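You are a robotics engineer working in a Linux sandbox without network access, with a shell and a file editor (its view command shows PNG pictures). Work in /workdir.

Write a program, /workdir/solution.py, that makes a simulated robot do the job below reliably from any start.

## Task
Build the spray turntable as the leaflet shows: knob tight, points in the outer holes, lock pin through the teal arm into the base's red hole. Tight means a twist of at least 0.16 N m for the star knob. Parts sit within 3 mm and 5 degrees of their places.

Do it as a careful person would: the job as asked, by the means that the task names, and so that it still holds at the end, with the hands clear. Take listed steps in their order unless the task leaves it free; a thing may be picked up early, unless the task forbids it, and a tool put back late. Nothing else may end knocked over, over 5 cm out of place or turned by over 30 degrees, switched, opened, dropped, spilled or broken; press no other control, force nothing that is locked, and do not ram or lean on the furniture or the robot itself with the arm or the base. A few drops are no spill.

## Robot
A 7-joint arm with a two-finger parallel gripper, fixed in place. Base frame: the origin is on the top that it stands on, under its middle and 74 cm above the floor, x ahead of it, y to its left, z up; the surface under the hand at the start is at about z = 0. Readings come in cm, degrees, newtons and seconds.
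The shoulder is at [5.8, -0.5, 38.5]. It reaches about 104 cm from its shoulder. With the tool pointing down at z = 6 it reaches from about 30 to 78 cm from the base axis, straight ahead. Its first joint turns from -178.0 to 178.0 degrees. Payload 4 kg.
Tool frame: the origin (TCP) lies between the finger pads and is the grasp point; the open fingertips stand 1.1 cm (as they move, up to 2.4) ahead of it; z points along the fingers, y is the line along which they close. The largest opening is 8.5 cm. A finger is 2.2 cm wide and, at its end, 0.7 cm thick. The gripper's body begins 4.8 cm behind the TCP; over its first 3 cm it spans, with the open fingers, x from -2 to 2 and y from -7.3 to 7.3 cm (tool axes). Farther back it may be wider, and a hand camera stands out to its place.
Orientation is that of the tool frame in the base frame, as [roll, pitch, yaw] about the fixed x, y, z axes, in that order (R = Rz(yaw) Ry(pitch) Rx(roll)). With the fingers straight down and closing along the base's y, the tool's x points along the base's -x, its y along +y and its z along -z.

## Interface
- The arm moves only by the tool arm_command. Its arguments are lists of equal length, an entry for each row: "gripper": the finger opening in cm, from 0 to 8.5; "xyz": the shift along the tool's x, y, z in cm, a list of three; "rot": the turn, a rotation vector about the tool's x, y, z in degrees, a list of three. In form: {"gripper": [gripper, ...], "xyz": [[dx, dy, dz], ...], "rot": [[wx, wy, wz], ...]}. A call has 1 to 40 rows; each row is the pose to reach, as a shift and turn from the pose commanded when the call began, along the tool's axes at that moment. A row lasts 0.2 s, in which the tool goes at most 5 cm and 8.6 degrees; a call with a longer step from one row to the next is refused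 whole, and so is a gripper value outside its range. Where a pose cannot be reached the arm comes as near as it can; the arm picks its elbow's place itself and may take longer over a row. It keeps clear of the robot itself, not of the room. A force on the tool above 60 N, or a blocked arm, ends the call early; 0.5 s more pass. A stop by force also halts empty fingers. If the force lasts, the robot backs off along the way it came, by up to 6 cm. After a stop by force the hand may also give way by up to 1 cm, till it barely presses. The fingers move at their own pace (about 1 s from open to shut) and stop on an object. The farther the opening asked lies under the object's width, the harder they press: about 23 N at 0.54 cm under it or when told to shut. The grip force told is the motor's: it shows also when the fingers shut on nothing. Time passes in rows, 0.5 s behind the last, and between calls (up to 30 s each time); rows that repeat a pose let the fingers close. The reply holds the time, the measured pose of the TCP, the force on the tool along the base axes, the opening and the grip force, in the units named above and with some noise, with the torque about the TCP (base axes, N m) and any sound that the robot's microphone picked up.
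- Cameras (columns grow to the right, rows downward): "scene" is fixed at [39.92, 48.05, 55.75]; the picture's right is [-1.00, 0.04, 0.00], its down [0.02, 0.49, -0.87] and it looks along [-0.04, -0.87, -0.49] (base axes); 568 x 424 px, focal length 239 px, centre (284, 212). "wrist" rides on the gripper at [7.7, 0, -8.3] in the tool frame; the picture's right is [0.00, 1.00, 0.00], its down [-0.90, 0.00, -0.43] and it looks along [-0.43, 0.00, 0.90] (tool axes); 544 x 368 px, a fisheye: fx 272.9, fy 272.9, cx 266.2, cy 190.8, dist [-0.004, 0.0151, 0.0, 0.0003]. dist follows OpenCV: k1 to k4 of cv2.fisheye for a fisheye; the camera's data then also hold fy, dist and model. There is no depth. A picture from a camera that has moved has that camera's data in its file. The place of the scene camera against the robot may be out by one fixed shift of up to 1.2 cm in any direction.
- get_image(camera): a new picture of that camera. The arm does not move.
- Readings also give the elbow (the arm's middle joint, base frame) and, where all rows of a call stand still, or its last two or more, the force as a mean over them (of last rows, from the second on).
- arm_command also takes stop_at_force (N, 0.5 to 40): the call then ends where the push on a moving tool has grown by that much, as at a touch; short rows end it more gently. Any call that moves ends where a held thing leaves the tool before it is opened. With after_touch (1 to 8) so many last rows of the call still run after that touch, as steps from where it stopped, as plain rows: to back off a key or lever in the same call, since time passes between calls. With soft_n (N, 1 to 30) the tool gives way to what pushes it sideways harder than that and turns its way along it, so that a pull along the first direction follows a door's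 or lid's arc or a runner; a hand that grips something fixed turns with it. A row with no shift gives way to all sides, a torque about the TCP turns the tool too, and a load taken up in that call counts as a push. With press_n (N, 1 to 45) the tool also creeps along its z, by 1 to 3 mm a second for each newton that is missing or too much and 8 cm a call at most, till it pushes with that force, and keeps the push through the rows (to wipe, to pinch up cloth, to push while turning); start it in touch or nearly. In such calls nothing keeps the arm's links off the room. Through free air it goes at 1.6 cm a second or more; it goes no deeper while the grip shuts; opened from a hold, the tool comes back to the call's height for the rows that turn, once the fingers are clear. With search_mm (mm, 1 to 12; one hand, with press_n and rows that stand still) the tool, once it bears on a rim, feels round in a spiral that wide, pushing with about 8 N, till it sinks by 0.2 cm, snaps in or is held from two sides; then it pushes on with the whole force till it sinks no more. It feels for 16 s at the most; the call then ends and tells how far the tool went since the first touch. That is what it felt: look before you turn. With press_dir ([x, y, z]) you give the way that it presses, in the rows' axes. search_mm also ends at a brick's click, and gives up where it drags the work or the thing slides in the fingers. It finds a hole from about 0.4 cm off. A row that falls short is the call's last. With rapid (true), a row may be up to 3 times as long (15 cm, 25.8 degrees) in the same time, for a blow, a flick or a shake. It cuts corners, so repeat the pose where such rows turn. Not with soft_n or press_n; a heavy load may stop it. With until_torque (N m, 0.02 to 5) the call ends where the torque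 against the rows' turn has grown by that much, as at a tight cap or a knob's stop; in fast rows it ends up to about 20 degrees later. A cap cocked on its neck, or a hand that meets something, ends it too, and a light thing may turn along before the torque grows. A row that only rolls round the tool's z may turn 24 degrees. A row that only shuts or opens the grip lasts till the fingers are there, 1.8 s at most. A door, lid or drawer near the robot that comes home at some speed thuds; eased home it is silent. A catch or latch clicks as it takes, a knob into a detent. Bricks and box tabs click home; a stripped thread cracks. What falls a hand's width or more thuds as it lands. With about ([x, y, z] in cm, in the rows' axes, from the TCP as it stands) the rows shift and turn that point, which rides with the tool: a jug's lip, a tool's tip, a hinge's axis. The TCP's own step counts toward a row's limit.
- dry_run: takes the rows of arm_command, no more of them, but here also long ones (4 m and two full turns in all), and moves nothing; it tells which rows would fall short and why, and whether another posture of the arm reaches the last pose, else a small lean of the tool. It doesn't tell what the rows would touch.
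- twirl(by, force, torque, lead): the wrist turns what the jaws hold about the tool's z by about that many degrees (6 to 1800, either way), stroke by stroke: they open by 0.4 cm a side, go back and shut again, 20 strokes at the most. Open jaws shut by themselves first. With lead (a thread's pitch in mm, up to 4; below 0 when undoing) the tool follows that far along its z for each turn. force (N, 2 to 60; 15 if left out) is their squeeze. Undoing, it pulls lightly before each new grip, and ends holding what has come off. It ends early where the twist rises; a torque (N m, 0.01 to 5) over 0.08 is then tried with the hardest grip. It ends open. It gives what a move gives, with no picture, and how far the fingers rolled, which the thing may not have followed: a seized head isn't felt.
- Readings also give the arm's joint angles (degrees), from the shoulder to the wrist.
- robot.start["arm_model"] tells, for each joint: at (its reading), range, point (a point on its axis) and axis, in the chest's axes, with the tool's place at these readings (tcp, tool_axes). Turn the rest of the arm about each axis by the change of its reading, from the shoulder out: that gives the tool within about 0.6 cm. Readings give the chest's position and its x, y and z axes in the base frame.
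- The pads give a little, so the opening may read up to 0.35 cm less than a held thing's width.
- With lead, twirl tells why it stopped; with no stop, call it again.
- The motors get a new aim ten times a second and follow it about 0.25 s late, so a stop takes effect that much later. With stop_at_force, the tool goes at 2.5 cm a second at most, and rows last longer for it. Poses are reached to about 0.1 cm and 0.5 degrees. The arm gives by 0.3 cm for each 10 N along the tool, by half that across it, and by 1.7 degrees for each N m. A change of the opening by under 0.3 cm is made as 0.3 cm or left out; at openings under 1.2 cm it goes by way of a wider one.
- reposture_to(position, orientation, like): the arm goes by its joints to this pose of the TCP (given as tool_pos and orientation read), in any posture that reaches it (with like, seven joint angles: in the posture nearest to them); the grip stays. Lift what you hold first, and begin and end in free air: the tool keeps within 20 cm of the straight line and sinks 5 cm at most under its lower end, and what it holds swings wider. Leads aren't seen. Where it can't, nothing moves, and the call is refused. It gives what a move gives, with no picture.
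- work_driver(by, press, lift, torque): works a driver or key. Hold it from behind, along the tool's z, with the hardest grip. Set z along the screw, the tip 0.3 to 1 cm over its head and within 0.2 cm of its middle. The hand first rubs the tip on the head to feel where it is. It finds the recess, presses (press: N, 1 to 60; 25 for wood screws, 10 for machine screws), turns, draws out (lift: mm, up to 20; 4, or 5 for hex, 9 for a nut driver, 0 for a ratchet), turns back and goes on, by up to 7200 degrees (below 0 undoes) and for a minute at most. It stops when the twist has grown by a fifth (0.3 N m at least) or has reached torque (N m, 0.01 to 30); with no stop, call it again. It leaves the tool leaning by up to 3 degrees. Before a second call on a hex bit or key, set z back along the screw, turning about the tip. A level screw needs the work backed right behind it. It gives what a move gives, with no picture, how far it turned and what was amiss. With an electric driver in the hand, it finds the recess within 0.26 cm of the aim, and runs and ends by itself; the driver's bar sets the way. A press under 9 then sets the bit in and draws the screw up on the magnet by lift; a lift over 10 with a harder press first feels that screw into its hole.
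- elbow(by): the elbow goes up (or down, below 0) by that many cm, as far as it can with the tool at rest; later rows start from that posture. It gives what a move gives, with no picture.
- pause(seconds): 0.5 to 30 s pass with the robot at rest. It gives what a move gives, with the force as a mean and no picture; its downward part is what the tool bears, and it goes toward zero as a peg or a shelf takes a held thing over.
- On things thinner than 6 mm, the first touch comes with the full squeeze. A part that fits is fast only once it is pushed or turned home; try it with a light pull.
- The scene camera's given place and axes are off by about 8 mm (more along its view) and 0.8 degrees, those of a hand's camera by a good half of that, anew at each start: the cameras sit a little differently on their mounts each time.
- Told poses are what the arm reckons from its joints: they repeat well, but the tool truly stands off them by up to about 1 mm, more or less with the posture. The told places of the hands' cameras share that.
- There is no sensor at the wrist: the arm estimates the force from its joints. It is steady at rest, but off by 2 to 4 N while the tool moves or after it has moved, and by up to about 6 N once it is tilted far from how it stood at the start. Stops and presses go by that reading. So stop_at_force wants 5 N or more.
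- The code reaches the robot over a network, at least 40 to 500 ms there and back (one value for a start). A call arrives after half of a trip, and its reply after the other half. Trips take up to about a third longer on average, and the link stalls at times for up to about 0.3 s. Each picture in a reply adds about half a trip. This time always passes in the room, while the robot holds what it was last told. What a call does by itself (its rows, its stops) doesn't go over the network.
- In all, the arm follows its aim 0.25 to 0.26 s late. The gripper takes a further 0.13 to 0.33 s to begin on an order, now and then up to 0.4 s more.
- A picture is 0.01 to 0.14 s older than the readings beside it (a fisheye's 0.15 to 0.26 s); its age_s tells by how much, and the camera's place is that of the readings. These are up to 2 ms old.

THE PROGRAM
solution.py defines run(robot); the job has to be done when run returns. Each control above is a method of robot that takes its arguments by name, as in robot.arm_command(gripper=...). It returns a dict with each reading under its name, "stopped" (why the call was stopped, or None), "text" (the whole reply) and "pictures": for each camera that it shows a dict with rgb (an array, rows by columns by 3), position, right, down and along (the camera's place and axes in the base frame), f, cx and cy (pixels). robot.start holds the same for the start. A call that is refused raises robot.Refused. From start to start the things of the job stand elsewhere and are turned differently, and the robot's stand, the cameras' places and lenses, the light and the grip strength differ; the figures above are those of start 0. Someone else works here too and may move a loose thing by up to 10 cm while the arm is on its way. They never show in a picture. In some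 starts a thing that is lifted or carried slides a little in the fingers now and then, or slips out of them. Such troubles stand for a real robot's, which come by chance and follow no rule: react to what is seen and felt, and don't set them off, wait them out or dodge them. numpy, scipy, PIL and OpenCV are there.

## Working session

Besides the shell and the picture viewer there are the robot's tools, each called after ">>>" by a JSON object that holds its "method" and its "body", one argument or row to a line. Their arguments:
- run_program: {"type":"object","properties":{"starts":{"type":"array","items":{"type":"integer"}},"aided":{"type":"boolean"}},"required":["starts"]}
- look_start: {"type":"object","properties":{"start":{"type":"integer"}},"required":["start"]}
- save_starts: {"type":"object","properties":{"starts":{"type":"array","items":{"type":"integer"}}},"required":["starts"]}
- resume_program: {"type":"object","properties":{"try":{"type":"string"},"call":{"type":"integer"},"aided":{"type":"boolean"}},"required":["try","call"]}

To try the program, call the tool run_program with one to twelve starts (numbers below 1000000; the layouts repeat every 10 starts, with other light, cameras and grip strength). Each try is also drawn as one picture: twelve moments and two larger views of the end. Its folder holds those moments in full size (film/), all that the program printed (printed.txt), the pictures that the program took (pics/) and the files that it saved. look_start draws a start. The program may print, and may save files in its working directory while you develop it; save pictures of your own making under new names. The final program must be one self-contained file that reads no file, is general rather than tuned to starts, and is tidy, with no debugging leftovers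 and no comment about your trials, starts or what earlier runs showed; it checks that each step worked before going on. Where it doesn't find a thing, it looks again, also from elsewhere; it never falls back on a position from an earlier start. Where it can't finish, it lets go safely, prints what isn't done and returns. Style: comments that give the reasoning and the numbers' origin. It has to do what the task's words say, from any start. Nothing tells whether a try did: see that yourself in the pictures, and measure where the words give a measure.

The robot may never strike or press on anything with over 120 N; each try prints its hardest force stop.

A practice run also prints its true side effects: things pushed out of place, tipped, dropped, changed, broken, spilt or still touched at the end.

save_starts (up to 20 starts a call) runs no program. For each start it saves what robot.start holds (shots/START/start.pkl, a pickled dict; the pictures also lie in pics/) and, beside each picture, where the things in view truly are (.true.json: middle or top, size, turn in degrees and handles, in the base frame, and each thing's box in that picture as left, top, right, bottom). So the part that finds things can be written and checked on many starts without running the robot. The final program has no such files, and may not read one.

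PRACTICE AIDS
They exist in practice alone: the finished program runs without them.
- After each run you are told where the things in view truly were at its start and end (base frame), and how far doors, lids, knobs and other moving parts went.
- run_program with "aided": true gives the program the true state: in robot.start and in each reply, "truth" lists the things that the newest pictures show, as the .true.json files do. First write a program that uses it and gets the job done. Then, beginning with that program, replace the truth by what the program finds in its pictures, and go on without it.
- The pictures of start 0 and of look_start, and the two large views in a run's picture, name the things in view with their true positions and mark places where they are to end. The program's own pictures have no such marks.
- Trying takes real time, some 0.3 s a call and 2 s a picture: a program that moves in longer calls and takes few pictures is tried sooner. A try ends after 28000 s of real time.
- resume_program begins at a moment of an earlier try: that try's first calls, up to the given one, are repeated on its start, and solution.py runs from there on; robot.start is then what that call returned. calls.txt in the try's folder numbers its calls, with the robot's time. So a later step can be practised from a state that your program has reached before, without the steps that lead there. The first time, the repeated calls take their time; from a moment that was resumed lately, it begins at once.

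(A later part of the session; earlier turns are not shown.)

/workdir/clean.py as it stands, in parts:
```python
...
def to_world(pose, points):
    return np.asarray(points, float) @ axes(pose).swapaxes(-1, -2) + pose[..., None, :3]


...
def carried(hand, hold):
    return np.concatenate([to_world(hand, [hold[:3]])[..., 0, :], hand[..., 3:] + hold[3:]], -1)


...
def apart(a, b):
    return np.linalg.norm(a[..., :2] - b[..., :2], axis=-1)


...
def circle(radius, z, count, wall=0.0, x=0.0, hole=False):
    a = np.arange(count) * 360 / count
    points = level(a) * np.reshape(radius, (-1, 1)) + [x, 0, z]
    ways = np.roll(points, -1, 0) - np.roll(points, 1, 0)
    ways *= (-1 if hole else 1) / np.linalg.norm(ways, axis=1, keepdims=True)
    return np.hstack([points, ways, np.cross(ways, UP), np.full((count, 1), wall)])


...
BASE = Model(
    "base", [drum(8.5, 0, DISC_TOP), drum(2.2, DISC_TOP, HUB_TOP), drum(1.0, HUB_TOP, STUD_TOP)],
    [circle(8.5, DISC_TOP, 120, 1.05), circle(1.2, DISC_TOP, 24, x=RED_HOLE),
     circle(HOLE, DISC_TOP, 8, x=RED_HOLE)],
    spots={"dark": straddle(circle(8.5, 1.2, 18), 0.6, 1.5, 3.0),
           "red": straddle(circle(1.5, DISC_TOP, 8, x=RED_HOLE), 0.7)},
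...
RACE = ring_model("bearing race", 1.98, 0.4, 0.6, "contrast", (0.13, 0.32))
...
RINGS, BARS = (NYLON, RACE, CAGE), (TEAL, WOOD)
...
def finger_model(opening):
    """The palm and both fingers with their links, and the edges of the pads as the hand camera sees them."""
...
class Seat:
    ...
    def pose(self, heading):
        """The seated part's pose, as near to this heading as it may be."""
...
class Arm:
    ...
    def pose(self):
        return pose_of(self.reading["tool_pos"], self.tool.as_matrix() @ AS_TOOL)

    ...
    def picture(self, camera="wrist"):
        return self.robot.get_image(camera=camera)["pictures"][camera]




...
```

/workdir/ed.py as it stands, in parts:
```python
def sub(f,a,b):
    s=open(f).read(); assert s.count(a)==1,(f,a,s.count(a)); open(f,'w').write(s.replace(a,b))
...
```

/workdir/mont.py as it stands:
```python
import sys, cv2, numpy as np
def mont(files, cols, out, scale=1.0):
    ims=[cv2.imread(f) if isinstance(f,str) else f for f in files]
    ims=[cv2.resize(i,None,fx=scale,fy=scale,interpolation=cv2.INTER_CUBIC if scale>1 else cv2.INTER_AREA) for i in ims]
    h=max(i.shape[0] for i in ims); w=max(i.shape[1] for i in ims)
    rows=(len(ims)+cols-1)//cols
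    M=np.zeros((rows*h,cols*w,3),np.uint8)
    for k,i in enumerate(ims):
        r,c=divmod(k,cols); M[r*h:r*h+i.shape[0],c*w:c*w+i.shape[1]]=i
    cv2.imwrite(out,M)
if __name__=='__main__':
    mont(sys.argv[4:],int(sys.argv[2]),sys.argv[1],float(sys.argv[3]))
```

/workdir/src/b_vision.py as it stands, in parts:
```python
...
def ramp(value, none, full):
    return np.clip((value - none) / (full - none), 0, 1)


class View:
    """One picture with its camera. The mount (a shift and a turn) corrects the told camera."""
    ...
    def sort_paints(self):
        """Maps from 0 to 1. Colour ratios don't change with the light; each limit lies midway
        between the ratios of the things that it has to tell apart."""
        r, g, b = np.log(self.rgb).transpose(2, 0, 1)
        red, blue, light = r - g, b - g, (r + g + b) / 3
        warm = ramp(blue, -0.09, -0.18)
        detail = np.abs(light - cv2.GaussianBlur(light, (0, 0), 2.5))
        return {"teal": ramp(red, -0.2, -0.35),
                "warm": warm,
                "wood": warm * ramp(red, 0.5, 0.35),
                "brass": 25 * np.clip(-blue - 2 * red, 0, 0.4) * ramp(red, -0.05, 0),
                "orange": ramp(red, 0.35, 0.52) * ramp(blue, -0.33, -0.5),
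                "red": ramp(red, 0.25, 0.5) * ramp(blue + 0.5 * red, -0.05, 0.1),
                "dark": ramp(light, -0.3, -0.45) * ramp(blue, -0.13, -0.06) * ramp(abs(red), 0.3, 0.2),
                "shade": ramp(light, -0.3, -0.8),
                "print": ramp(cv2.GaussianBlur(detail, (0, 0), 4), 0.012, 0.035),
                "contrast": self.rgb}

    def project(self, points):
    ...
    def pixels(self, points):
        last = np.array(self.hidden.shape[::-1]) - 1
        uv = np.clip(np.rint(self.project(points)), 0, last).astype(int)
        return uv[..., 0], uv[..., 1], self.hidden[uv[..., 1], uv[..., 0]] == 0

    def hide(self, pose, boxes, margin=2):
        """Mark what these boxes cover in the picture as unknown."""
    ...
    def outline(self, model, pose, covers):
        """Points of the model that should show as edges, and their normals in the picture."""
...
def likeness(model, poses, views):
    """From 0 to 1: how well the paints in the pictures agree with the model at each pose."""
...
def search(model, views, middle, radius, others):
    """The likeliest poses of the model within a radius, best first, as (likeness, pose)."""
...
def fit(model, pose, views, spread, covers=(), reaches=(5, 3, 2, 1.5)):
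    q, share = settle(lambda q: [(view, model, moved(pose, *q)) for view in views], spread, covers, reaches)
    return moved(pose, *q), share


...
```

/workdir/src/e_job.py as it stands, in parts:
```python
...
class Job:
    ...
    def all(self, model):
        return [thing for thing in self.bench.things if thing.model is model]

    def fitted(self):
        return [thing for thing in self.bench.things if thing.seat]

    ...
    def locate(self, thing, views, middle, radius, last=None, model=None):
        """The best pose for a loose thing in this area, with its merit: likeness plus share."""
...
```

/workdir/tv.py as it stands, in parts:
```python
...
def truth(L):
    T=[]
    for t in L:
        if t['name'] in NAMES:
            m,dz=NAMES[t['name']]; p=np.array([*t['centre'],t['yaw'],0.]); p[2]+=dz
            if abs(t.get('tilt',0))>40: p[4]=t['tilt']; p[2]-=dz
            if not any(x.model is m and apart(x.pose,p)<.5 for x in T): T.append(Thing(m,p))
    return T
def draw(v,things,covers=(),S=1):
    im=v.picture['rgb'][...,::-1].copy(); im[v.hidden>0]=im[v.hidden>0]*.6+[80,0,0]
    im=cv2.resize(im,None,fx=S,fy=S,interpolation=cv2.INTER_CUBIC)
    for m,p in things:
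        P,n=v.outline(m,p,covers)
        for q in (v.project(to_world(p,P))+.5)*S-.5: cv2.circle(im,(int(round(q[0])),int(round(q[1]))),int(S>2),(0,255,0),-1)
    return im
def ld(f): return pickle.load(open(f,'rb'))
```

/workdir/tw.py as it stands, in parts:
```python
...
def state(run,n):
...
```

```bash
cd /workdir && cat mk.sh lg.sh tw.py ed.py dev/hook.py; ls runs | tail -30; ls runs/014_start40 | head -20; cat runs/014_start40/printed.txt
```

```text
#!/bin/bash
cd /workdir
{ cat src/a_shapes.py; echo; echo; cat src/b_vision.py; echo; echo; cat src/c_ways.py src/d_arm.py src/e_job.py; } | cat -s | python -c "
import sys,re
s=sys.stdin.read()
s=re.sub(r'\n\n(?=(def |class |@functools|# -{20}))', '\n\n\n', s)
s=re.sub(r'(# [^\n]*)\n\n\n(def |class )', r'\1\n\n\2', s)
sys.stdout.write(s)" > /dev/null
{ cat src/a_shapes.py; echo; echo; cat src/b_vision.py; echo; echo; cat src/c_ways.py src/d_arm.py src/e_job.py; } > clean.py
if [ "$1" = final ]; then cp clean.py solution.py; else cat clean.py dev/hook.py > solution.py; fi
python -c "import ast;ast.parse(open('solution.py').read())" && wc -l solution.py
#!/bin/bash
# lg.sh run 'from-regex' nlines
awk -v pat="$2" '$0~pat{p=1} p' runs/$1/log.txt | grep -v "^        " | grep -v "SETBACK in install" | awk '/  pic /{pic=$4; next} {if(pic){printf "p%s ",pic; pic=""} print}' | sed -e 's/np.float64//g; s/stopped in row/row/; s/the force on the tool changed by as much as was asked.*/TOUCH/; s/\([0-9]\.[0-9][0-9]\)[0-9]*/\1/g; s/  */ /g; s/painting //' | cut -c1-${4:-170} | head -${3:-60}
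import pickle,glob,time,sys
for f in ('a_shapes','b_vision','c_ways','d_arm','e_job'): exec(open(f'src/{f}.py').read())
from mont import mont
np.set_printoptions(precision=2,suppress=True,linewidth=170)
_s=open('tv.py').read(); exec(_s[_s.index('NAMES='):])
class _R:
    start={}; Refused=KeyError
def state(run,n):
    r=ld(f'runs/{run}/{n:03d}.pkl'); d=r['dev']; j=Job(_R()); j.mount=d['mount']; j.arm.reading={'opening':d['opening']}
    k=0
    for t,(name,p,seat) in zip(j.bench.things,d['things']):
        t.pose=p
        if seat: t.seat=Seat(j.base,p[2],8.1) if t.model not in (TEAL,WOOD) else Seat(j.base if t.model is TEAL else j.teal,5.4,8.1,turn=0 if t.model is TEAL else 90)
    j.hold=d['hold']; j.loadname=d['load']
    return j,j.view(r['pictures']['wrist'],d['opening']),truth(r.get('truth',[]))
def sub(f,a,b):
    s=open(f).read(); assert s.count(a)==1,(f,a,s.count(a)); open(f,'w').write(s.replace(a,b))
def method(f,name,new):
    """replace a whole method/function"""
    import re
    s=open(f).read(); m=re.search(r'^( *)def '+name+r'\(',s,re.M); assert m,name
    ind=len(m.group(1)); rest=s[m.end():]
    e=re.search(r'\n\n+(?= {0,%d}\S)'%ind,rest)
    end=m.end()+e.start() if e else len(s.rstrip('\n'))
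    open(f,'w').write(s[:m.start()]+new.strip('\n')+s[end:])
A,B,C,D,J=[f'src/{n}.py' for n in ('a_shapes','b_vision','c_ways','d_arm','e_job')]
H='dev/hook.py'


# ---- development hook (not part of the final program) ----
import pickle, time, traceback
np.set_printoptions(precision=2, suppress=True, linewidth=200)
_NAMES={'turntable base':(BASE,-4.1),'lower cross arm':(TEAL,0),'upper cross arm':(WOOD,0),'bearing race':(RACE,0),'roller cage':(CAGE,0),'nylon washer':(NYLON,0),'star knob':(KNOB,.8),'lock pin':(PIN,2.7),'painting point':(POINT,-.7),'point block':(BLOCK,-1.2),'bearing board':(BOARD,-.8)}
class _D: truth=[]; n=0; calls=0; job=None; t0=time.time(); f=None; t=0
def _log(*a):
    if _D.f is None: _D.f=open('log.txt','w',buffering=1)
    print('%4.0f c%d'%(_D.t,_D.calls),*a,file=_D.f)
def _err(model,pose):
    if pose is None: return 'none'
    c=[t for t in _D.truth if _NAMES.get(t['name'],[0])[0] is model]
    if not c: return str(pose)
    t=min(c,key=lambda t:np.linalg.norm(np.array(t['centre'])-pose[:3]))
    e=pose[:3]-_NAMES[t['name']][1]*axes(pose)[:,2]-t['centre']
    return f"{pose} err{e}"+(f" a{(pose[3]-t['yaw']+model.period/2)%model.period-model.period/2:.1f}" if model.period>60 else '')+f" tilt{t.get('tilt')}"
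class _Robot:
    def __init__(s,r): s.r=r; s.start=r.start; s.Refused=r.Refused
    def __getattr__(s,name):
        def f(**kw):
            _D.calls+=1
            try: r=getattr(s.r,name)(**kw)
            except s.r.Refused as e: _log('REFUSED',name,e); raise
            _D.t=r.get('time_s',_D.t)
            if name=='get_image':
                _D.n+=1; _D.truth=r.get('truth',[]); j=_D.job
                r['dev']=dict(mount=j.mount,opening=j.arm.opening,load=j.load and j.load.model.name,hold=j.hold,things=[(t.model.name,t.pose,bool(t.seat)) for t in j.bench.things])
                pickle.dump(r,open('%03d.pkl'%_D.n,'wb')); _log('  pic',_D.n)
            elif name=='dry_run':
                if 'short' in r['text']: _log('  dry',r['text'][:150])
            else:
                extra=[l for l in r['text'].split('\n') if not l.startswith(('time_s','tool_pos','orient','contact_f','moment','opening','finger_f','joint','elbow','chest','mean force'))]
                if extra or name!='arm_command' or 'stop_at_force' in kw or 'press_n' in kw:
                    _log('  ',name[:5],{k:v for k,v in kw.items() if k in('stop_at_force','press_n','by')},r['tool_pos'],'F',r['contact_force'],'o',r['opening'],np.round(r['joint angles']).astype(int),extra or '')
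            return r
        return f
def _wrap(cls,name,after):
    old=getattr(cls,name)
    def f(self,*a,**k):
        t=time.process_time()
        try: r=old(self,*a,**k)
        except Setback as e: _log('SETBACK in',name,e); raise
        _log(name,after(self,r,*a),'(%.0fs)'%(time.process_time()-t) if time.process_time()-t>2 else ''); return r
    setattr(cls,name,f)
_wrap(Job,'take_stock',lambda s,r,*a:'mount %s\n'%s.mount+'\n'.join('        %s %s'%(t.model.name,_err(t.model,t.pose)) for t in s.bench.things[1:] if not t.seat))
_wrap(Job,'spot',lambda s,r,t:f'{t.model.name} {r:.2f} '+_err(t.model,t.pose))
_wrap(Job,'measure_hold',lambda s,r,v:f's{r:.2f} {s.hold} '+_err(s.load.model,s.load.pose))
_wrap(Job,'track',lambda s,r,seat,v:_err(seat.anchor.model,seat.anchor.pose) if seat.anchor.model else '')
_wrap(Job,'plan',lambda s,r,t,*a:f'{t.model.name} hand {r[0] and r[0][-1]} hold {r[1]} n{r[0] and len(r[0])}')
_wrap(Job,'pick',lambda s,r,*a:f'{s.hold} o{s.arm.opening}')
_wrap(Job,'insert',lambda s,r,hand:f'{r} {s.arm.pose-hand} hand {hand}')
_wrap(Job,'seek',lambda s,r,t:_err(t.model,t.pose))
_wrap(Job,'make_room',lambda s,r:f'{s.leaflet.pose}')
_wrap(Job,'confirm',lambda s,r,t:f'{t.model.name} {r} '+_err(t.model,t.pose))
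_wrap(Job,'persist',lambda s,r,name:'=================== '+name)
_wrap(Job,'put_back',lambda s,r:'')
_wrap(Job,'sits',lambda s,r,t,v:f'{t.model.name} {r} share {_D.fit[1]:.2f} {_D.fit[0]-t.seat.pose(t.pose[3])}')
_fit=fit
def fit(*a,**k):
    _D.fit=_fit(*a,**k); return _D.fit
_init=Job.__init__
def _init2(s,robot): _init(s,robot); _D.job=s
Job.__init__=_init2
_run=run
def run(robot):
    _run(_Robot(robot)); print('real %.0f'%(time.time()-_D.t0))
007_start0
008_start0
009_start20
009_start21
009_start22
009_start23
009_start24
009_start25
009_start26
009_start27
009_start28
009_start29
010_start21
011_start30
011_start35
011_start36
012_start22
013_start32
013_start33
013_start37
014_start40
014_start41
014_start42
014_start43
014_start44
014_start45
014_start46
014_start47
014_start48
014_start49
001.pkl
002.pkl
003.pkl
004.pkl
005.pkl
006.pkl
007.pkl
008.pkl
009.pkl
010.pkl
011.pkl
012.pkl
013.pkl
014.pkl
015.pkl
016.pkl
017.pkl
018.pkl
019.pkl
020.pkl
lower bearing race: a close look shows no bearing race where it was
upper bearing race: a close look shows no bearing race where it was
upper bearing race: a close look shows no bearing race where it was
upper bearing race: a close look shows no bearing race where it was
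upper bearing race: there is no way to take the bearing race to its place
upper bearing race: there is no way to take the bearing race to its place
upper bearing race: there is no way to take the bearing race to its place
upper bearing race: there is no way to take the bearing race to its place
Stopped: upper bearing race failed 7 times.
Not done: upper bearing race, teal arm, wooden arm, nylon washer, star knob, tightening the knob, lock pin, painting point 1, painting point 2, painting point 3, painting point 4.
real 471
```

```bash
cd /workdir && head -60 runs/014_start40/log.txt | cut -c1-200; echo ------; grep -n "SETBACK in spot" -B4 runs/014_start4[167]/log.txt | cut -c1-200 | head -70; sed -n '/NAMES=/,$p' tv.py
```

```text
  11 c2    repos {} [52.23, -11.05, 34.96] F [1.4, 0.3, 1.0] o 8.52 [-13  18   1  96   0  55   0] 
  13 c5   pic 1
  18 c8   pic 2
  25 c11   pic 3
  25 c11 take_stock mount [-0.24 -0.25 -0.78 -0.    0.18 -0.94]
        base [ 51.86 -11.69   0.   313.8    0.  ] err[-0.04  0.01  0.  ] a-0.2 tilt0
        bearing board [ 75.47 -21.29   0.   169.7   -0.  ] err[-0.13  0.11  0.  ] a-0.3 tilt0
        point block [ 41.38   7.8   -0.   150.07   0.  ] err[-0.12  0.   -0.  ] a0.1 tilt0
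        teal arm [ 63.8  -44.99   0.9  131.43  -0.  ] err[-0.    0.01  0.  ] a0.4 tilt0
        wooden arm [ 22.48   0.87   0.9  131.9    0.  ] err[-0.12 -0.03 -0.  ] a-0.1 tilt0
        star knob [38.12 13.13  4.6   1.1   0.  ] err[-0.08  0.03 -0.  ] tilt0
        lock pin [35.15  7.93  7.1   0.   -0.  ] err[-0.05 -0.07 -0.  ] tilt0
        painting point [42.88 10.32  3.    0.   -0.  ] err[-0.12 -0.08 -0.  ] tilt0
        painting point [44.64  2.44  3.    0.   -0.  ] err[-0.16  0.04 -0.  ] tilt0
        painting point [47.65  7.61  3.    0.    0.  ] err[-0.15  0.01 -0.  ] tilt0
        painting point [39.89  5.18  3.    0.   -0.  ] err[-0.11 -0.02 -0.  ] tilt0
        nylon washer [ 71.01 -24.14   1.8   -0.    -0.  ] err[0.01 0.06 0.  ] tilt0
        bearing race [ 80.27 -18.49   1.8    0.    -0.  ] err[0.07 0.11 0.  ] tilt0
        bearing race [ 72.36 -17.07   1.8   -0.    -0.  ] err[0.06 0.03 0.  ] tilt0
        roller cage [ 78.96 -25.62   1.85   0.     0.  ] err[ 0.06  0.08 -0.05] tilt0
        leaflet [ 34.4  -30.91   0.   393.06   0.  ] (9s)
  25 c11 make_room [ 34.4  -30.91   0.   393.06   0.  ] 
  25 c13 plan bearing race hand [ 72.36 -17.07   3.26  75.     0.  ] hold [ 0.    0.   -1.46  0.   -0.  ] n6 
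  42 c16   pic 4
  42 c16 spot bearing race 0.12 [ 72.26 -17.13   1.8   75.    -0.  ] err[-0.04 -0.03  0.  ] tilt0 
  44 c18   pic 5
  44 c18 SETBACK in spot a close look shows no bearing race where it was
  44 c18 SETBACK in pick a close look shows no bearing race where it was
  52 c22   pic 6
  56 c25   pic 7
  64 c29   pic 8
  64 c29 take_stock mount [-0.24 -0.25 -0.78 -0.    0.18 -0.94]
        base [ 51.86 -11.68   0.   313.86  -0.  ] err[-0.04  0.02  0.  ] a-0.1 tilt0
        bearing board [ 75.48 -21.29   0.   169.7   -0.  ] err[-0.12  0.11  0.  ] a-0.3 tilt0
        point block [ 41.39   7.8   -0.   150.08   0.  ] err[-0.11  0.   -0.  ] a0.1 tilt0
        teal arm [ 63.8  -44.97   0.9  131.45  -0.  ] err[0.   0.03 0.  ] a0.4 tilt0
        wooden arm [ 22.51   0.89   0.9  131.85  -0.  ] err[-0.09 -0.01 -0.  ] a-0.1 tilt0
        star knob [38.14 13.14  4.6  -0.17 -0.  ] err[-0.06  0.04 -0.  ] tilt0
        lock pin [35.15  7.94  7.1   0.    0.  ] err[-0.05 -0.06 -0.  ] tilt0
        painting point [47.66  7.62  3.    0.   -0.  ] err[-0.14  0.02 -0.  ] tilt0
        painting point [44.67  2.43  3.    0.   -0.  ] err[-0.13  0.03 -0.  ] tilt0
        painting point [42.89 10.35  3.    0.    0.  ] err[-0.11 -0.05 -0.  ] tilt0
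        painting point [39.92  5.17  3.    0.   -0.  ] err[-0.08 -0.03 -0.  ] tilt0
        nylon washer [ 71.01 -24.14   1.8   -0.    -0.  ] err[0.01 0.06 0.  ] tilt0
        bearing race [ 80.24 -18.48   1.8    0.    -0.  ] err[0.04 0.12 0.  ] tilt0
        bearing race none
        roller cage [ 78.99 -25.58   1.85   0.     0.  ] err[ 0.09  0.12 -0.05] tilt0
        leaflet [ 34.45 -30.92   0.   392.99   0.  ] (13s)
  64 c31 plan bearing race hand [ 80.19 -18.28   3.32 285.    25.  ] hold [ -0.45   0.    -1.46   0.   -25.  ] n6 
  82 c33   pic 9
  82 c33 spot bearing race 0.12 [ 80.13 -18.54   1.8  285.    -0.  ] err[-0.07  0.06  0.  ] tilt0 
  84 c35   pic 10
  84 c35 spot bearing race 0.02 [ 80.11 -18.53   1.8  285.    -0.  ] err[-0.09  0.07  0.  ] tilt0 
  88 c37    arm_c {'stop_at_force': 10} [80.04, -18.35, 3.3] F [2.3, 0.6, 2.6] o 5.32 [ -1  83  16  30   9  60 -77] 
  90 c38 pick [ -0.47   0.    -1.47  -0.   -25.  ] o3.96 
  95 c41   pic 11
  95 c41 measure_hold s0.78 [ -0.44   0.01  -1.5    0.   -25.07] [ 51.9  -11.61  10.51 -15.15  -0.37] err[-0.1   0.09  0.01] tilt0 
  95 c41 track [ 51.87 -11.68   0.   313.76  -0.  ] err[-0.03  0.02  0.  ] a-0.2 tilt0 
  97 c43   pic 12
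  97 c43 measure_hold s0.76 [ -0.44   0.    -1.5    0.   -25.27] [ 51.8  -11.76   8.95 -15.15  -0.08] err[-0.1   0.04 -0.05] tilt0 
------
runs/014_start41/log.txt-23-  23 c13 plan bearing race hand [ 58.34  46.26   3.26 105.     0.  ] hold [ 0.    0.   -1.46  0.   -0.  ] n6 
runs/014_start41/log.txt-24-  38 c15   pic 4
runs/014_start41/log.txt-25-  38 c15 spot bearing race 0.09 [ 58.25  46.27   1.8  105.     0.  ] err[-0.15  0.07  0.  ] tilt0 
runs/014_start41/log.txt-26-  40 c17   pic 5
runs/014_start41/log.txt:27:  40 c17 SETBACK in spot a close look shows no bearing race where it was
--
runs/014_start41/log.txt-91- 133 c71 plan bearing race hand [ 58.3   46.22   3.26 105.     0.  ] hold [ 0.    0.   -1.46  0.   -0.  ] n6 
runs/014_start41/log.txt-92- 138 c73   pic 20
runs/014_start41/log.txt-93- 138 c73 spot bearing race 0.02 [ 58.28  46.22   1.8  105.    -0.  ] err[-0.12  0.02  0.  ] tilt0 
runs/014_start41/log.txt-94- 140 c75   pic 21
runs/014_start41/log.txt:95: 140 c75 SETBACK in spot a close look shows no bearing race where it was
--
runs/014_start41/log.txt-198- 304 c138 plan bearing race hand [ 58.27  46.24   3.26 105.     0.  ] hold [ 0.    0.   -1.46  0.    0.  ] n6 
runs/014_start41/log.txt-199- 310 c140   pic 39
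runs/014_start41/log.txt-200- 310 c140 spot bearing race 0.02 [ 58.25  46.24   1.8  105.     0.  ] err[-0.15  0.04  0.  ] tilt0 
runs/014_start41/log.txt-201- 312 c142   pic 40
runs/014_start41/log.txt:202: 312 c142 SETBACK in spot a close look shows no bearing race where it was
--
runs/014_start46/log.txt-23-  22 c13 plan bearing race hand [76.2  -8.21  3.26 45.    0.  ] hold [ 0.    0.   -1.46  0.   -0.  ] n6 
runs/014_start46/log.txt-24-  38 c15   pic 4
runs/014_start46/log.txt-25-  38 c15 spot bearing race 0.09 [76.11 -8.24  1.8  45.    0.  ] err[-0.19 -0.14  0.  ] tilt0 
runs/014_start46/log.txt-26-  40 c17   pic 5
runs/014_start46/log.txt:27:  40 c17 SETBACK in spot a close look shows no bearing race where it was
--
runs/014_start47/log.txt-23-  22 c13 plan bearing race hand [71.89 -7.93  3.26 75.    0.  ] hold [ 0.    0.   -1.46  0.   -0.  ] n6 
runs/014_start47/log.txt-24-  37 c16   pic 4
runs/014_start47/log.txt-25-  37 c16 spot bearing race 0.13 [71.77 -7.98  1.8  75.    0.  ] err[-0.03 -0.08  0.  ] tilt0 
runs/014_start47/log.txt-26-  39 c18   pic 5
runs/014_start47/log.txt:27:  39 c18 SETBACK in spot a close look shows no bearing race where it was
--
runs/014_start47/log.txt-91- 123 c72 plan bearing race hand [71.61 -7.94  3.26 75.    0.  ] hold [ 0.    0.   -1.46  0.   -0.  ] n6 
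runs/014_start47/log.txt-92- 128 c74   pic 20
runs/014_start47/log.txt-93- 128 c74 spot bearing race 0.06 [71.67 -7.95  1.8  75.   -0.  ] err[-0.03 -0.05  0.  ] tilt0 
runs/014_start47/log.txt-94- 130 c76   pic 21
runs/014_start47/log.txt:95: 130 c76 SETBACK in spot a close look shows no bearing race where it was
NAMES={'turntable base':(BASE,-4.1),'lower cross arm':(TEAL,0),'upper cross arm':(WOOD,0),'bearing race':(RACE,0),'roller cage':(CAGE,0),'nylon washer':(NYLON,0),'star knob':(KNOB,.8),'lock pin':(PIN,2.7),'painting point':(POINT,-.7),'point block':(BLOCK,-1.2),'bearing board':(BOARD,-.8)}
def truth(L):
    T=[]
    for t in L:
        if t['name'] in NAMES:
            m,dz=NAMES[t['name']]; p=np.array([*t['centre'],t['yaw'],0.]); p[2]+=dz
            if abs(t.get('tilt',0))>40: p[4]=t['tilt']; p[2]-=dz
            if not any(x.model is m and apart(x.pose,p)<.5 for x in T): T.append(Thing(m,p))
    return T
def draw(v,things,covers=(),S=1):
    im=v.picture['rgb'][...,::-1].copy(); im[v.hidden>0]=im[v.hidden>0]*.6+[80,0,0]
    im=cv2.resize(im,None,fx=S,fy=S,interpolation=cv2.INTER_CUBIC)
    for m,p in things:
        P,n=v.outline(m,p,covers)
        for q in (v.project(to_world(p,P))+.5)*S-.5: cv2.circle(im,(int(round(q[0])),int(round(q[1]))),int(S>2),(0,255,0),-1)
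    return im
def ld(f): return pickle.load(open(f,'rb'))
```

```bash
cd /workdir && cat > t31.py <<'E'
from tw import *
ims=[]
for run,n in (('014_start40',4),('014_start40',5),('014_start41',5),('014_start46',5),('014_start47',5),('013_start37',5)):
    j,v,T=state(run,n)
    th=min(j.all(RACE),key=lambda t:np.inf if t.pose is None else apart(t.pose,v.hand))
    out=[]
    for m in RINGS:
        me,p=j.locate(th,[v],th.pose,3 if m is RACE else .5,th.pose,m)
        out.append((m.name,round(me,2),None if p is None else round(likeness(m,p[None],[v])[0],2)))
    print(run,n,out)
    c=v.project(th.pose[:3]).astype(int)
    im=v.picture['rgb'][...,::-1]; 
    b=np.uint8(np.clip(v.paints['brass']*128,0,255))[...,None].repeat(3,2)
    x0=np.clip(c[0]-110,0,544-220);y0=np.clip(c[1]-80,0,368-160)
    ims+=[cv2.resize(a[y0:y0+160,x0:x0+220],None,fx=1.5,fy=1.5) for a in (im,b)]
cv2.imwrite('v/a.png',np.vstack([np.hstack(ims[k:k+4]) for k in (0,4,8)]))
E
timeout 500 python t31.py
```

```text
014_start40 4 [('nylon washer', np.float64(1.09), np.float64(0.62)), ('bearing race', np.float64(1.71), np.float64(0.86)), ('roller cage', np.float64(1.54), np.float64(0.77))]
014_start40 5 [('nylon washer', np.float64(1.07), np.float64(0.61)), ('bearing race', np.float64(1.54), np.float64(0.77)), ('roller cage', np.float64(1.7), np.float64(1.0))]
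014_start41 5 [('nylon washer', np.float64(1.01), np.float64(0.58)), ('bearing race', np.float64(1.49), np.float64(0.75)), ('roller cage', np.float64(1.65), np.float64(1.0))]
014_start46 5 [('nylon washer', np.float64(1.01), np.float64(0.65)), ('bearing race', np.float64(1.53), np.float64(0.8)), ('roller cage', np.float64(1.72), np.float64(1.0))]
014_start47 5 [('nylon washer', np.float64(0.88), np.float64(0.49)), ('bearing race', np.float64(1.32), np.float64(0.62)), ('roller cage', np.float64(1.65), np.float64(1.0))]
013_start37 5 [('nylon washer', np.float64(1.15), np.float64(0.73)), ('bearing race', np.float64(1.66), np.float64(0.91)), ('roller cage', np.float64(1.72), np.float64(1.0))]
```

View /workdir/v/a.png

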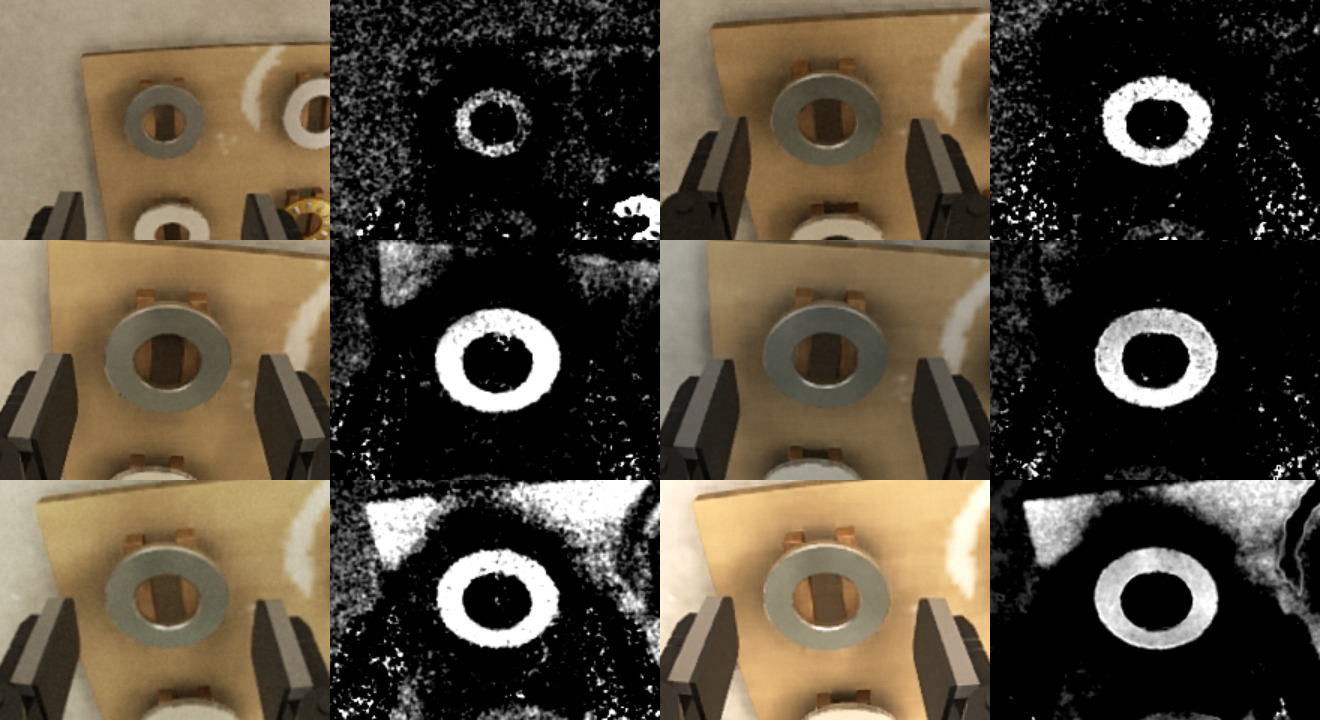

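```bash
cd /workdir && cat > t32.py <<'E'
from tw import *
import os
rows={m.name:[] for m in RINGS}
for run in sorted(os.listdir('runs')):
    if not run.startswith(('009','013','014')): continue
    for f in sorted(glob.glob(f'runs/{run}/*.pkl'))[:22]:
        r=ld(f)
        if 'dev' not in r or 'wrist' not in r.get('pictures',{}): continue
        d=r['dev']
        mount=d['mount']
        if not np.any(mount): 
            mount=ld(f'runs/{run}/005.pkl')['dev']['mount']
        v=View(r['pictures']['wrist'],mount); v.hide(v.hand,finger_model(d['opening']).boxes)
        for t in truth(r.get('truth',[])):
            if t.model in RINGS and t.pose[2]<2:
                P=to_world(t.pose,circle(1.5,0.2,24)[:,:3]); c,rw,s=v.pixels(P)
                if s.all():
                    R,G,Bl=np.log(v.rgb[rw,c]).T
                    rows[t.model.name].append([np.linalg.norm(v.place-t.pose[:3]),np.median(R-G),np.median(Bl-G),np.median((R+G+Bl)/3),np.percentile(Bl-G,25),np.percentile(Bl-G,75)])
for k,a in rows.items():
    a=np.array(a)
    for lo,hi in ((0,20),(20,35),(35,99)):
        b=a[(a[:,0]>lo)&(a[:,0]<=hi)]
        print(k,lo,hi,len(b))
        if len(b): print(np.percentile(b[:,1:],[0,3,50,97,100],axis=0).T)
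E
timeout 550 python t32.py
```

```text
nylon washer 0 20 20
[[-0.05 -0.03  0.01  0.02  0.03]
 [-0.06 -0.06 -0.02  0.02  0.02]
 [-0.18 -0.18 -0.04  0.11  0.12]
 [-0.07 -0.07 -0.03  0.02  0.02]
 [-0.05 -0.05 -0.02  0.02  0.02]]
nylon washer 20 35 32
[[-0.06 -0.06 -0.    0.01  0.01]
 [-0.03 -0.03  0.    0.03  0.06]
 [-0.1  -0.1   0.04  0.13  0.14]
 [-0.04 -0.03 -0.    0.03  0.06]
 [-0.03 -0.03  0.    0.03  0.06]]
nylon washer 35 99 76
[[-0.07 -0.06 -0.01  0.    0.  ]
 [ 0.    0.    0.02  0.09  0.1 ]
 [-0.01  0.04  0.09  0.17  0.17]
 [-0.   -0.    0.01  0.09  0.1 ]
 [ 0.    0.01  0.02  0.1   0.11]]
bearing race 0 20 72
[[-0.07 -0.02  0.    0.03  0.03]
 [-0.12 -0.12 -0.04  0.06  0.12]
 [-0.86 -0.8  -0.49  0.16  0.18]
 [-0.13 -0.12 -0.06  0.04  0.11]
 [-0.11 -0.11 -0.03  0.07  0.12]]
bearing race 20 35 30
[[-0.03 -0.03  0.    0.03  0.04]
 [-0.06 -0.06 -0.    0.04  0.05]
 [-0.67 -0.62 -0.23  0.13  0.18]
 [-0.07 -0.06 -0.01  0.04  0.04]
 [-0.06 -0.05  0.01  0.05  0.05]]
bearing race 35 99 95
[[-0.07 -0.06 -0.    0.02  0.03]
 [-0.08 -0.02  0.02  0.05  0.1 ]
 [-0.56 -0.08  0.05  0.16  0.22]
 [-0.09 -0.04  0.01  0.05  0.08]
 [-0.07 -0.    0.02  0.06  0.1 ]]
roller cage 0 20 26
[[ 0.01  0.02  0.07  0.16  0.18]
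 [-0.56 -0.52 -0.36 -0.14 -0.12]
 [-0.94 -0.93 -0.49 -0.15 -0.08]
 [-0.95 -0.94 -0.76 -0.58 -0.58]
 [-0.24 -0.22 -0.05 -0.    0.  ]]
roller cage 20 35 15
[[ 0.04  0.04  0.1   0.14  0.14]
 [-0.44 -0.43 -0.38 -0.2  -0.18]
 [-0.84 -0.83 -0.44 -0.15 -0.13]
 [-0.76 -0.75 -0.71 -0.49 -0.48]
 [-0.23 -0.19 -0.09 -0.04 -0.03]]
roller cage 35 99 34
[[-0.01  0.    0.1   0.15  0.15]
 [-0.38 -0.37 -0.32 -0.27 -0.26]
 [-0.4  -0.37 -0.2  -0.05 -0.03]
 [-0.41 -0.4  -0.35 -0.3  -0.3 ]
 [-0.34 -0.33 -0.28 -0.22 -0.2 ]]
```

```bash
cd /workdir && cat runs/014_start44/printed.txt; ./lg.sh 014_start44 'upper bearing race$' 60
```

```text
teal arm: the base is not where it was
teal arm: the base is not where it was
teal arm: the base is not where it was
teal arm: the base is not where it was
teal arm: the base is not where it was
teal arm: the base is not where it was
teal arm: the base is not where it was
Stopped: teal arm failed 7 times.
Not done: teal arm, wooden arm, nylon washer, star knob, tightening the knob, lock pin, painting point 1, painting point 2, painting point 3, painting point 4.
real 567
```

```bash
cd /workdir && python - <<'E'
from ed import *
sub(B,'''"brass": 25 * np.clip(-blue - 2 * red, 0, 0.4) * ramp(red, -0.05, 0),''','''"brass": 25 * np.clip(-blue - 2 * red, 0, 0.4) * ramp(red, -0.05, 0) * ramp(blue, -0.14, -0.26),''')
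E
./lg.sh 014_start44 '== upper bearing race' 50; timeout 300 python t31.py
```

```text
 103 c68 persist =================== upper bearing race 
 103 c70 plan teal arm hand [ 19.44 -2.33 2.64 53.39 -35. ] hold [-4.46 -0. -5.25 0. 35. ] n6 
p19 108 c72 spot teal arm 0.21 [15.61 -7.52 0.9 53.43 -0. ] err[ 0.01 -0.02 0. ] a0.4 tilt0 
p20 110 c74 spot teal arm 0.07 [15.61 -7.51 0.97 53.5 -0.21] err[ 0.01 -0.01 0.07] a0.5 tilt0 
 114 c76 arm_c {'stop_at_force': 10} [19.54, -2.16, 2.72] F [1.3, -3.0, 0.1] o 5.37 [ 31 63 6 137 37 16 -12] 
 116 c77 pick [-4.44 -0. -5.28 -0. 34.89] o3.99 
p21 122 c81 measure_hold s0.76 [-4.47 -0.01 -5.29 0.08 34.87] [44.1 14.95 10.39 49.87 0.19] err[-0. -0.05 -0.01] a-0.1 tilt0 
 122 c81 SETBACK in track the base is not where it was
p22 128 c85 measure_hold s0.65 [-4.45 0.01 -5.28 -0.03 34.9 ] [40.87 13.69 29.08 21. 44.81] err[-0.03 -0.11 -0.02] a-0.0 tilt45 
p23 132 c88 measure_hold s0.70 [-4.46 0.03 -5.28 -0.13 34.9 ] [43.56 11.53 29.09 81.56 44.86] err[-0.04 -0.07 -0.01] a-0.4 tilt45 
p24 138 c92 measure_hold s0.70 [-4.46 -0.02 -5.28 0.24 34.9 ] [ 41.33 17.04 28.99 -38.23 45. ] err[-0.07 -0.06 -0.01] a-0.2 tilt45 
 138 c92 SETBACK in take_stock the base is not where it was
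p25 150 c97 measure_hold s0.77 [-4.46 -0.01 -5.29 0.08 34.91] [15.66 -7.56 1.52 53.29 -0.2 ] err[-0.04 -0.06 0.02] a0.3 tilt0 
 150 c97 track 
p26 152 c99 measure_hold s0.70 [-4.46 -0. -5.28 0.1 34.88] [15.57 -7.49 5.62 53.47 -0.5 ] err[-0.03 -0.09 0.02] a0.5 tilt0 
 152 c99 track 
 156 c101 arm_c {'stop_at_force': 7} [19.57, -2.18, 2.76] F [-0.5, 0.1, 0.1] o 3.99 [ 28 63 2 137 48 18 -24] 
 156 c101 insert True [-0.02 -0.04 0.03 -0.04 0.3 ] hand [ 19.59 -2.14 2.73 53.4 -35.1 ] 
 159 c103 put_back 
p29 174 c113 take_stock mount [-0.04 0.22 1.3 -0.02 0.05 0.16]
 174 c115 plan teal arm hand [ 19.47 -2.24 2.64 53.41 -35. ] hold [-4.46 0. -5.25 0. 35. ] n6 
p30 188 c117 spot teal arm 0.13 [15.6 -7.51 0.9 53.45 -0. ] err[ 0. -0.11 0. ] a0.4 tilt0 
p31 190 c119 spot teal arm 0.04 [15.6 -7.47 0.9 53.48 -0. ] err[ 0. -0.07 0. ] a0.5 tilt0 
 193 c121 arm_c {'stop_at_force': 10} [19.62, -2.16, 2.62] F [1.9, 0.4, 1.1] o 5.28 [ 21 63 -6 136 59 24 -35] 
 195 c122 pick [-4.48 0. -5.24 0. 34.9 ] o3.99 
p32 202 c126 measure_hold s0.75 [-4.51 -0. -5.17 0.11 34.65] [44.03 14.91 10.34 49.87 -0.53] err[0.03 0.01 0.04] a-0.1 tilt0 
 202 c126 SETBACK in track the base is not where it was
p33 208 c130 measure_hold s0.64 [-4.5 0. -5.19 0.01 34.71] [36.1 26.26 29.16 -3.22 44.59] err[ 0. -0.04 -0.04] a-0.2 tilt45 
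p34 212 c133 measure_hold s0.73 [-4.51 -0.01 -5.19 0.19 34.72] [37.71 23.18 29.1 56.27 44.96] err[ 0.01 -0.02 -0. ] a0.3 tilt45 
p35 218 c137 measure_hold s0.65 [-4.33 -0. -5.58 0.03 38.23] [ 38.16 29.01 28.79 -63.71 48.27] err[-0.04 -0.09 -0.01] a0.3 tilt48 
 218 c137 take_stock mount [-0.04 0.22 1.3 -0.02 0.05 0.16]
p36 234 c141 measure_hold s0.79 [-4.33 0. -5.58 -0.03 38.29] [44.05 14.98 10.4 50.01 -0.12] err[ 0.05 -0.02 0. ] a0.0 tilt0 
 234 c141 SETBACK in track the base is not where it was
p37 242 c146 measure_hold s0.78 [-4.34 -0. -5.58 0.06 38.17] [15.63 -7.44 1.4 53.66 -0.11] err[ 0.03 -0.04 0.1 ] a0.7 tilt0 
 242 c146 track 
p38 244 c148 measure_hold s0.67 [-4.35 -0.02 -5.56 0.06 38.09] [15.61 -7.41 5.6 53.66 -0.28] err[ 0.01 -0.01 0.1 ] a0.7 tilt0 
 244 c148 track 
 248 c150 arm_c {'stop_at_force': 7} [19.73, -1.98, 2.65] F [0.8, 0.2, -0.4] o 3.99 [ 21 65 -8 133 53 30 -30] 
 248 c150 insert True [ 0.06 -0.03 0.06 0.22 -0.21] hand [ 19.67 -1.95 2.59 53.42 -38.09] 
 251 c152 put_back 
p41 266 c162 take_stock mount [-0.04 0.22 1.3 -0.02 0.05 0.16]
 266 c164 plan teal arm hand [ 19.42 -2.25 2.72 53.02 -35. ] hold [-4.46 -0. -5.25 0. 34.79] n6 
p42 280 c166 spot teal arm 0.24 [15.6 -7.44 0.99 53.27 -0.21] err[ 0. -0.04 0.09] a0.3 tilt0 
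p43 282 c168 spot teal arm 0.02 [15.61 -7.45 0.99 53.32 -0.21] err[ 0.01 -0.05 0.09] a0.3 tilt0 
 286 c170 arm_c {'stop_at_force': 10} [19.6, -2.14, 2.71] F [0.0, -0.7, 1.2] o 5.28 [ 21 63 -6 136 60 24 -36] 
 288 c171 pick [-4.48 0. -5.21 0. 34.59] o3.99 
p44 295 c175 measure_hold s0.72 [-4.49 -0.01 -5.24 0.03 34.5 ] [44.04 14.85 10.43 49.14 0.2 ] err[ 0.04 -0.05 0.03] a0.1 tilt1 
 295 c175 SETBACK in track the base is not where it was
p45 300 c179 measure_hold s0.65 [-4.49 -0.02 -5.25 0.2 34.52] [41.62 12.37 29.08 46.53 44.04] err[-0.08 -0.03 -0.02] a0.5 tilt44 
p46 304 c182 measure_hold s0.68 [-4.49 -0.02 -5.25 0.29 34.54] [ 44.96 11.47 29.09 106.47 44.98] err[-0.04 -0.03 -0.01] a0.5 tilt45 
014_start40 4 [('nylon washer', np.float64(1.09), np.float64(0.62)), ('bearing race', np.float64(1.71), np.float64(0.86)), ('roller cage', np.float64(0.76), np.float64(-0.02))]
014_start40 5 [('nylon washer', np.float64(1.07), np.float64(0.61)), ('bearing race', np.float64(1.54), np.float64(0.77)), ('roller cage', np.float64(0.7), np.float64(-0.0))]
014_start41 5 [('nylon washer', np.float64(1.01), np.float64(0.58)), ('bearing race', np.float64(1.49), np.float64(0.75)), ('roller cage', np.float64(0.64), np.float64(-0.02))]
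014_start46 5 [('nylon washer', np.float64(1.01), np.float64(0.65)), ('bearing race', np.float64(1.53), np.float64(0.8)), ('roller cage', np.float64(0.72), np.float64(0.0))]
014_start47 5 [('nylon washer', np.float64(0.88), np.float64(0.49)), ('bearing race', np.float64(1.32), np.float64(0.62)), ('roller cage', np.float64(0.58), np.float64(-0.04))]
013_start37 5 [('nylon washer', np.float64(1.15), np.float64(0.73)), ('bearing race', np.float64(1.66), np.float64(0.91)), ('roller cage', np.float64(0.72), np.float64(0.0))]
```

```bash
cd /workdir && cat > t33.py <<'E'
from tw import *
ims=[]
def st(run,n):
    j,v,T=state(run,n)
    if j.loadname:
        th=[t for t in j.bench.things if t.model.name==j.loadname][0]
        th.pose=carried(v.hand,j.hold); j.load=th
        v.hide(th.pose,th.model.boxes)
    return j,v,T
for run,n in (('014_start44',21),('014_start44',22),('014_start44',23),('014_start44',24)):
    j,v,T=st(run,n)
    pose,share=fit(BASE,j.base.pose,[v],(0.4,0.4,0,5,0),j.fitted())
    print(n,pose,share,j.base.pose,[t.pose for t in T if t.model is BASE], len(v.outline(BASE,pose,j.fitted())[0]), search(BASE,[v],j.base.pose,14,[])[:2])
    ims.append(draw(v,[(BASE,pose)],j.fitted()))
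cv2.imwrite('v/a.png',np.vstack([np.hstack(ims[k:k+2]) for k in (0,2)]))
E
timeout 300 python t33.py; grep -n "base is not" -B3 runs/014_start4[356]/log.txt | cut -c1-190
```

```text
21 [ 44.08  14.91  -0.   229.34   0.  ] 0.0 [ 44.08  14.91  -0.   229.34   0.  ] [array([  44.1,   15. ,    0. , -131. ,    0. ])] 15 []
22 [ 44.08  14.91  -0.   229.34   0.  ] 0.0 [ 44.08  14.91  -0.   229.34   0.  ] [array([  44.1,   15. ,    0. , -131. ,    0. ])] 0 []
23 [ 44.08  14.91  -0.   229.34   0.  ] 0.0 [ 44.08  14.91  -0.   229.34   0.  ] [array([  44.1,   15. ,    0. , -131. ,    0. ])] 0 []
24 [ 44.08  14.91  -0.   229.34   0.  ] 0.0 [ 44.08  14.91  -0.   229.34   0.  ] [array([  44.1,   15. ,    0. , -131. ,    0. ])] 0 []
runs/014_start43/log.txt-502- 668 c351    arm_c {} [45.52, -11.99, 35.02] F [-2.0, 0.4, 0.4] o 3.43 [ -9  11   8 107   0  52  -7] ['hardest press of base, trunk or arm so far: 71 N', 'stops 
runs/014_start43/log.txt-503- 671 c352    arm_c {} [45.46, -12.06, 35.0] F [-0.9, -0.6, 0.8] o 3.43 [  3  14  17 102   5  60 -66] ['hardest press of base, trunk or arm so far: 71 N', 'stops 
runs/014_start43/log.txt-504- 671 c353   pic 100
runs/014_start43/log.txt:505: 671 c353 SETBACK in take_stock the base is not where it was
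--
runs/014_start45/log.txt-369- 540 c254    arm_c {} [45.01, -4.79, 35.0] F [0.6, -0.4, -0.3] o 6.8 [ -4   8   2 109   1  52  -8] ['stops so far: 1']
runs/014_start45/log.txt-370- 544 c255    arm_c {} [44.94, -4.77, 35.0] F [0.2, -0.7, -0.7] o 6.8 [  7  12   9 105   8  59 -70] ['stops so far: 1']
runs/014_start45/log.txt-371- 544 c256   pic 57
runs/014_start45/log.txt:372: 544 c256 SETBACK in take_stock the base is not where it was
--
runs/014_start45/log.txt-570- 738 c388    arm_c {} [44.99, -4.78, 35.07] F [0.7, -0.8, -0.5] o 3.44 [-27  10 -24 109   7  53 -13] ['stops so far: 1']
runs/014_start45/log.txt-571- 741 c389    arm_c {} [45.13, -4.78, 34.98] F [0.9, -1.5, -0.9] o 3.44 [-12  13 -15 104  15  61 -77] ['stops so far: 1']
runs/014_start45/log.txt-572- 741 c390   pic 94
runs/014_start45/log.txt:573: 741 c390 SETBACK in take_stock the base is not where it was
--
runs/014_start46/log.txt-258- 491 c228   pic 63
runs/014_start46/log.txt-259- 495 c231   pic 64
runs/014_start46/log.txt-260- 501 c235   pic 65
runs/014_start46/log.txt:261: 501 c235 SETBACK in take_stock the base is not where it was
```

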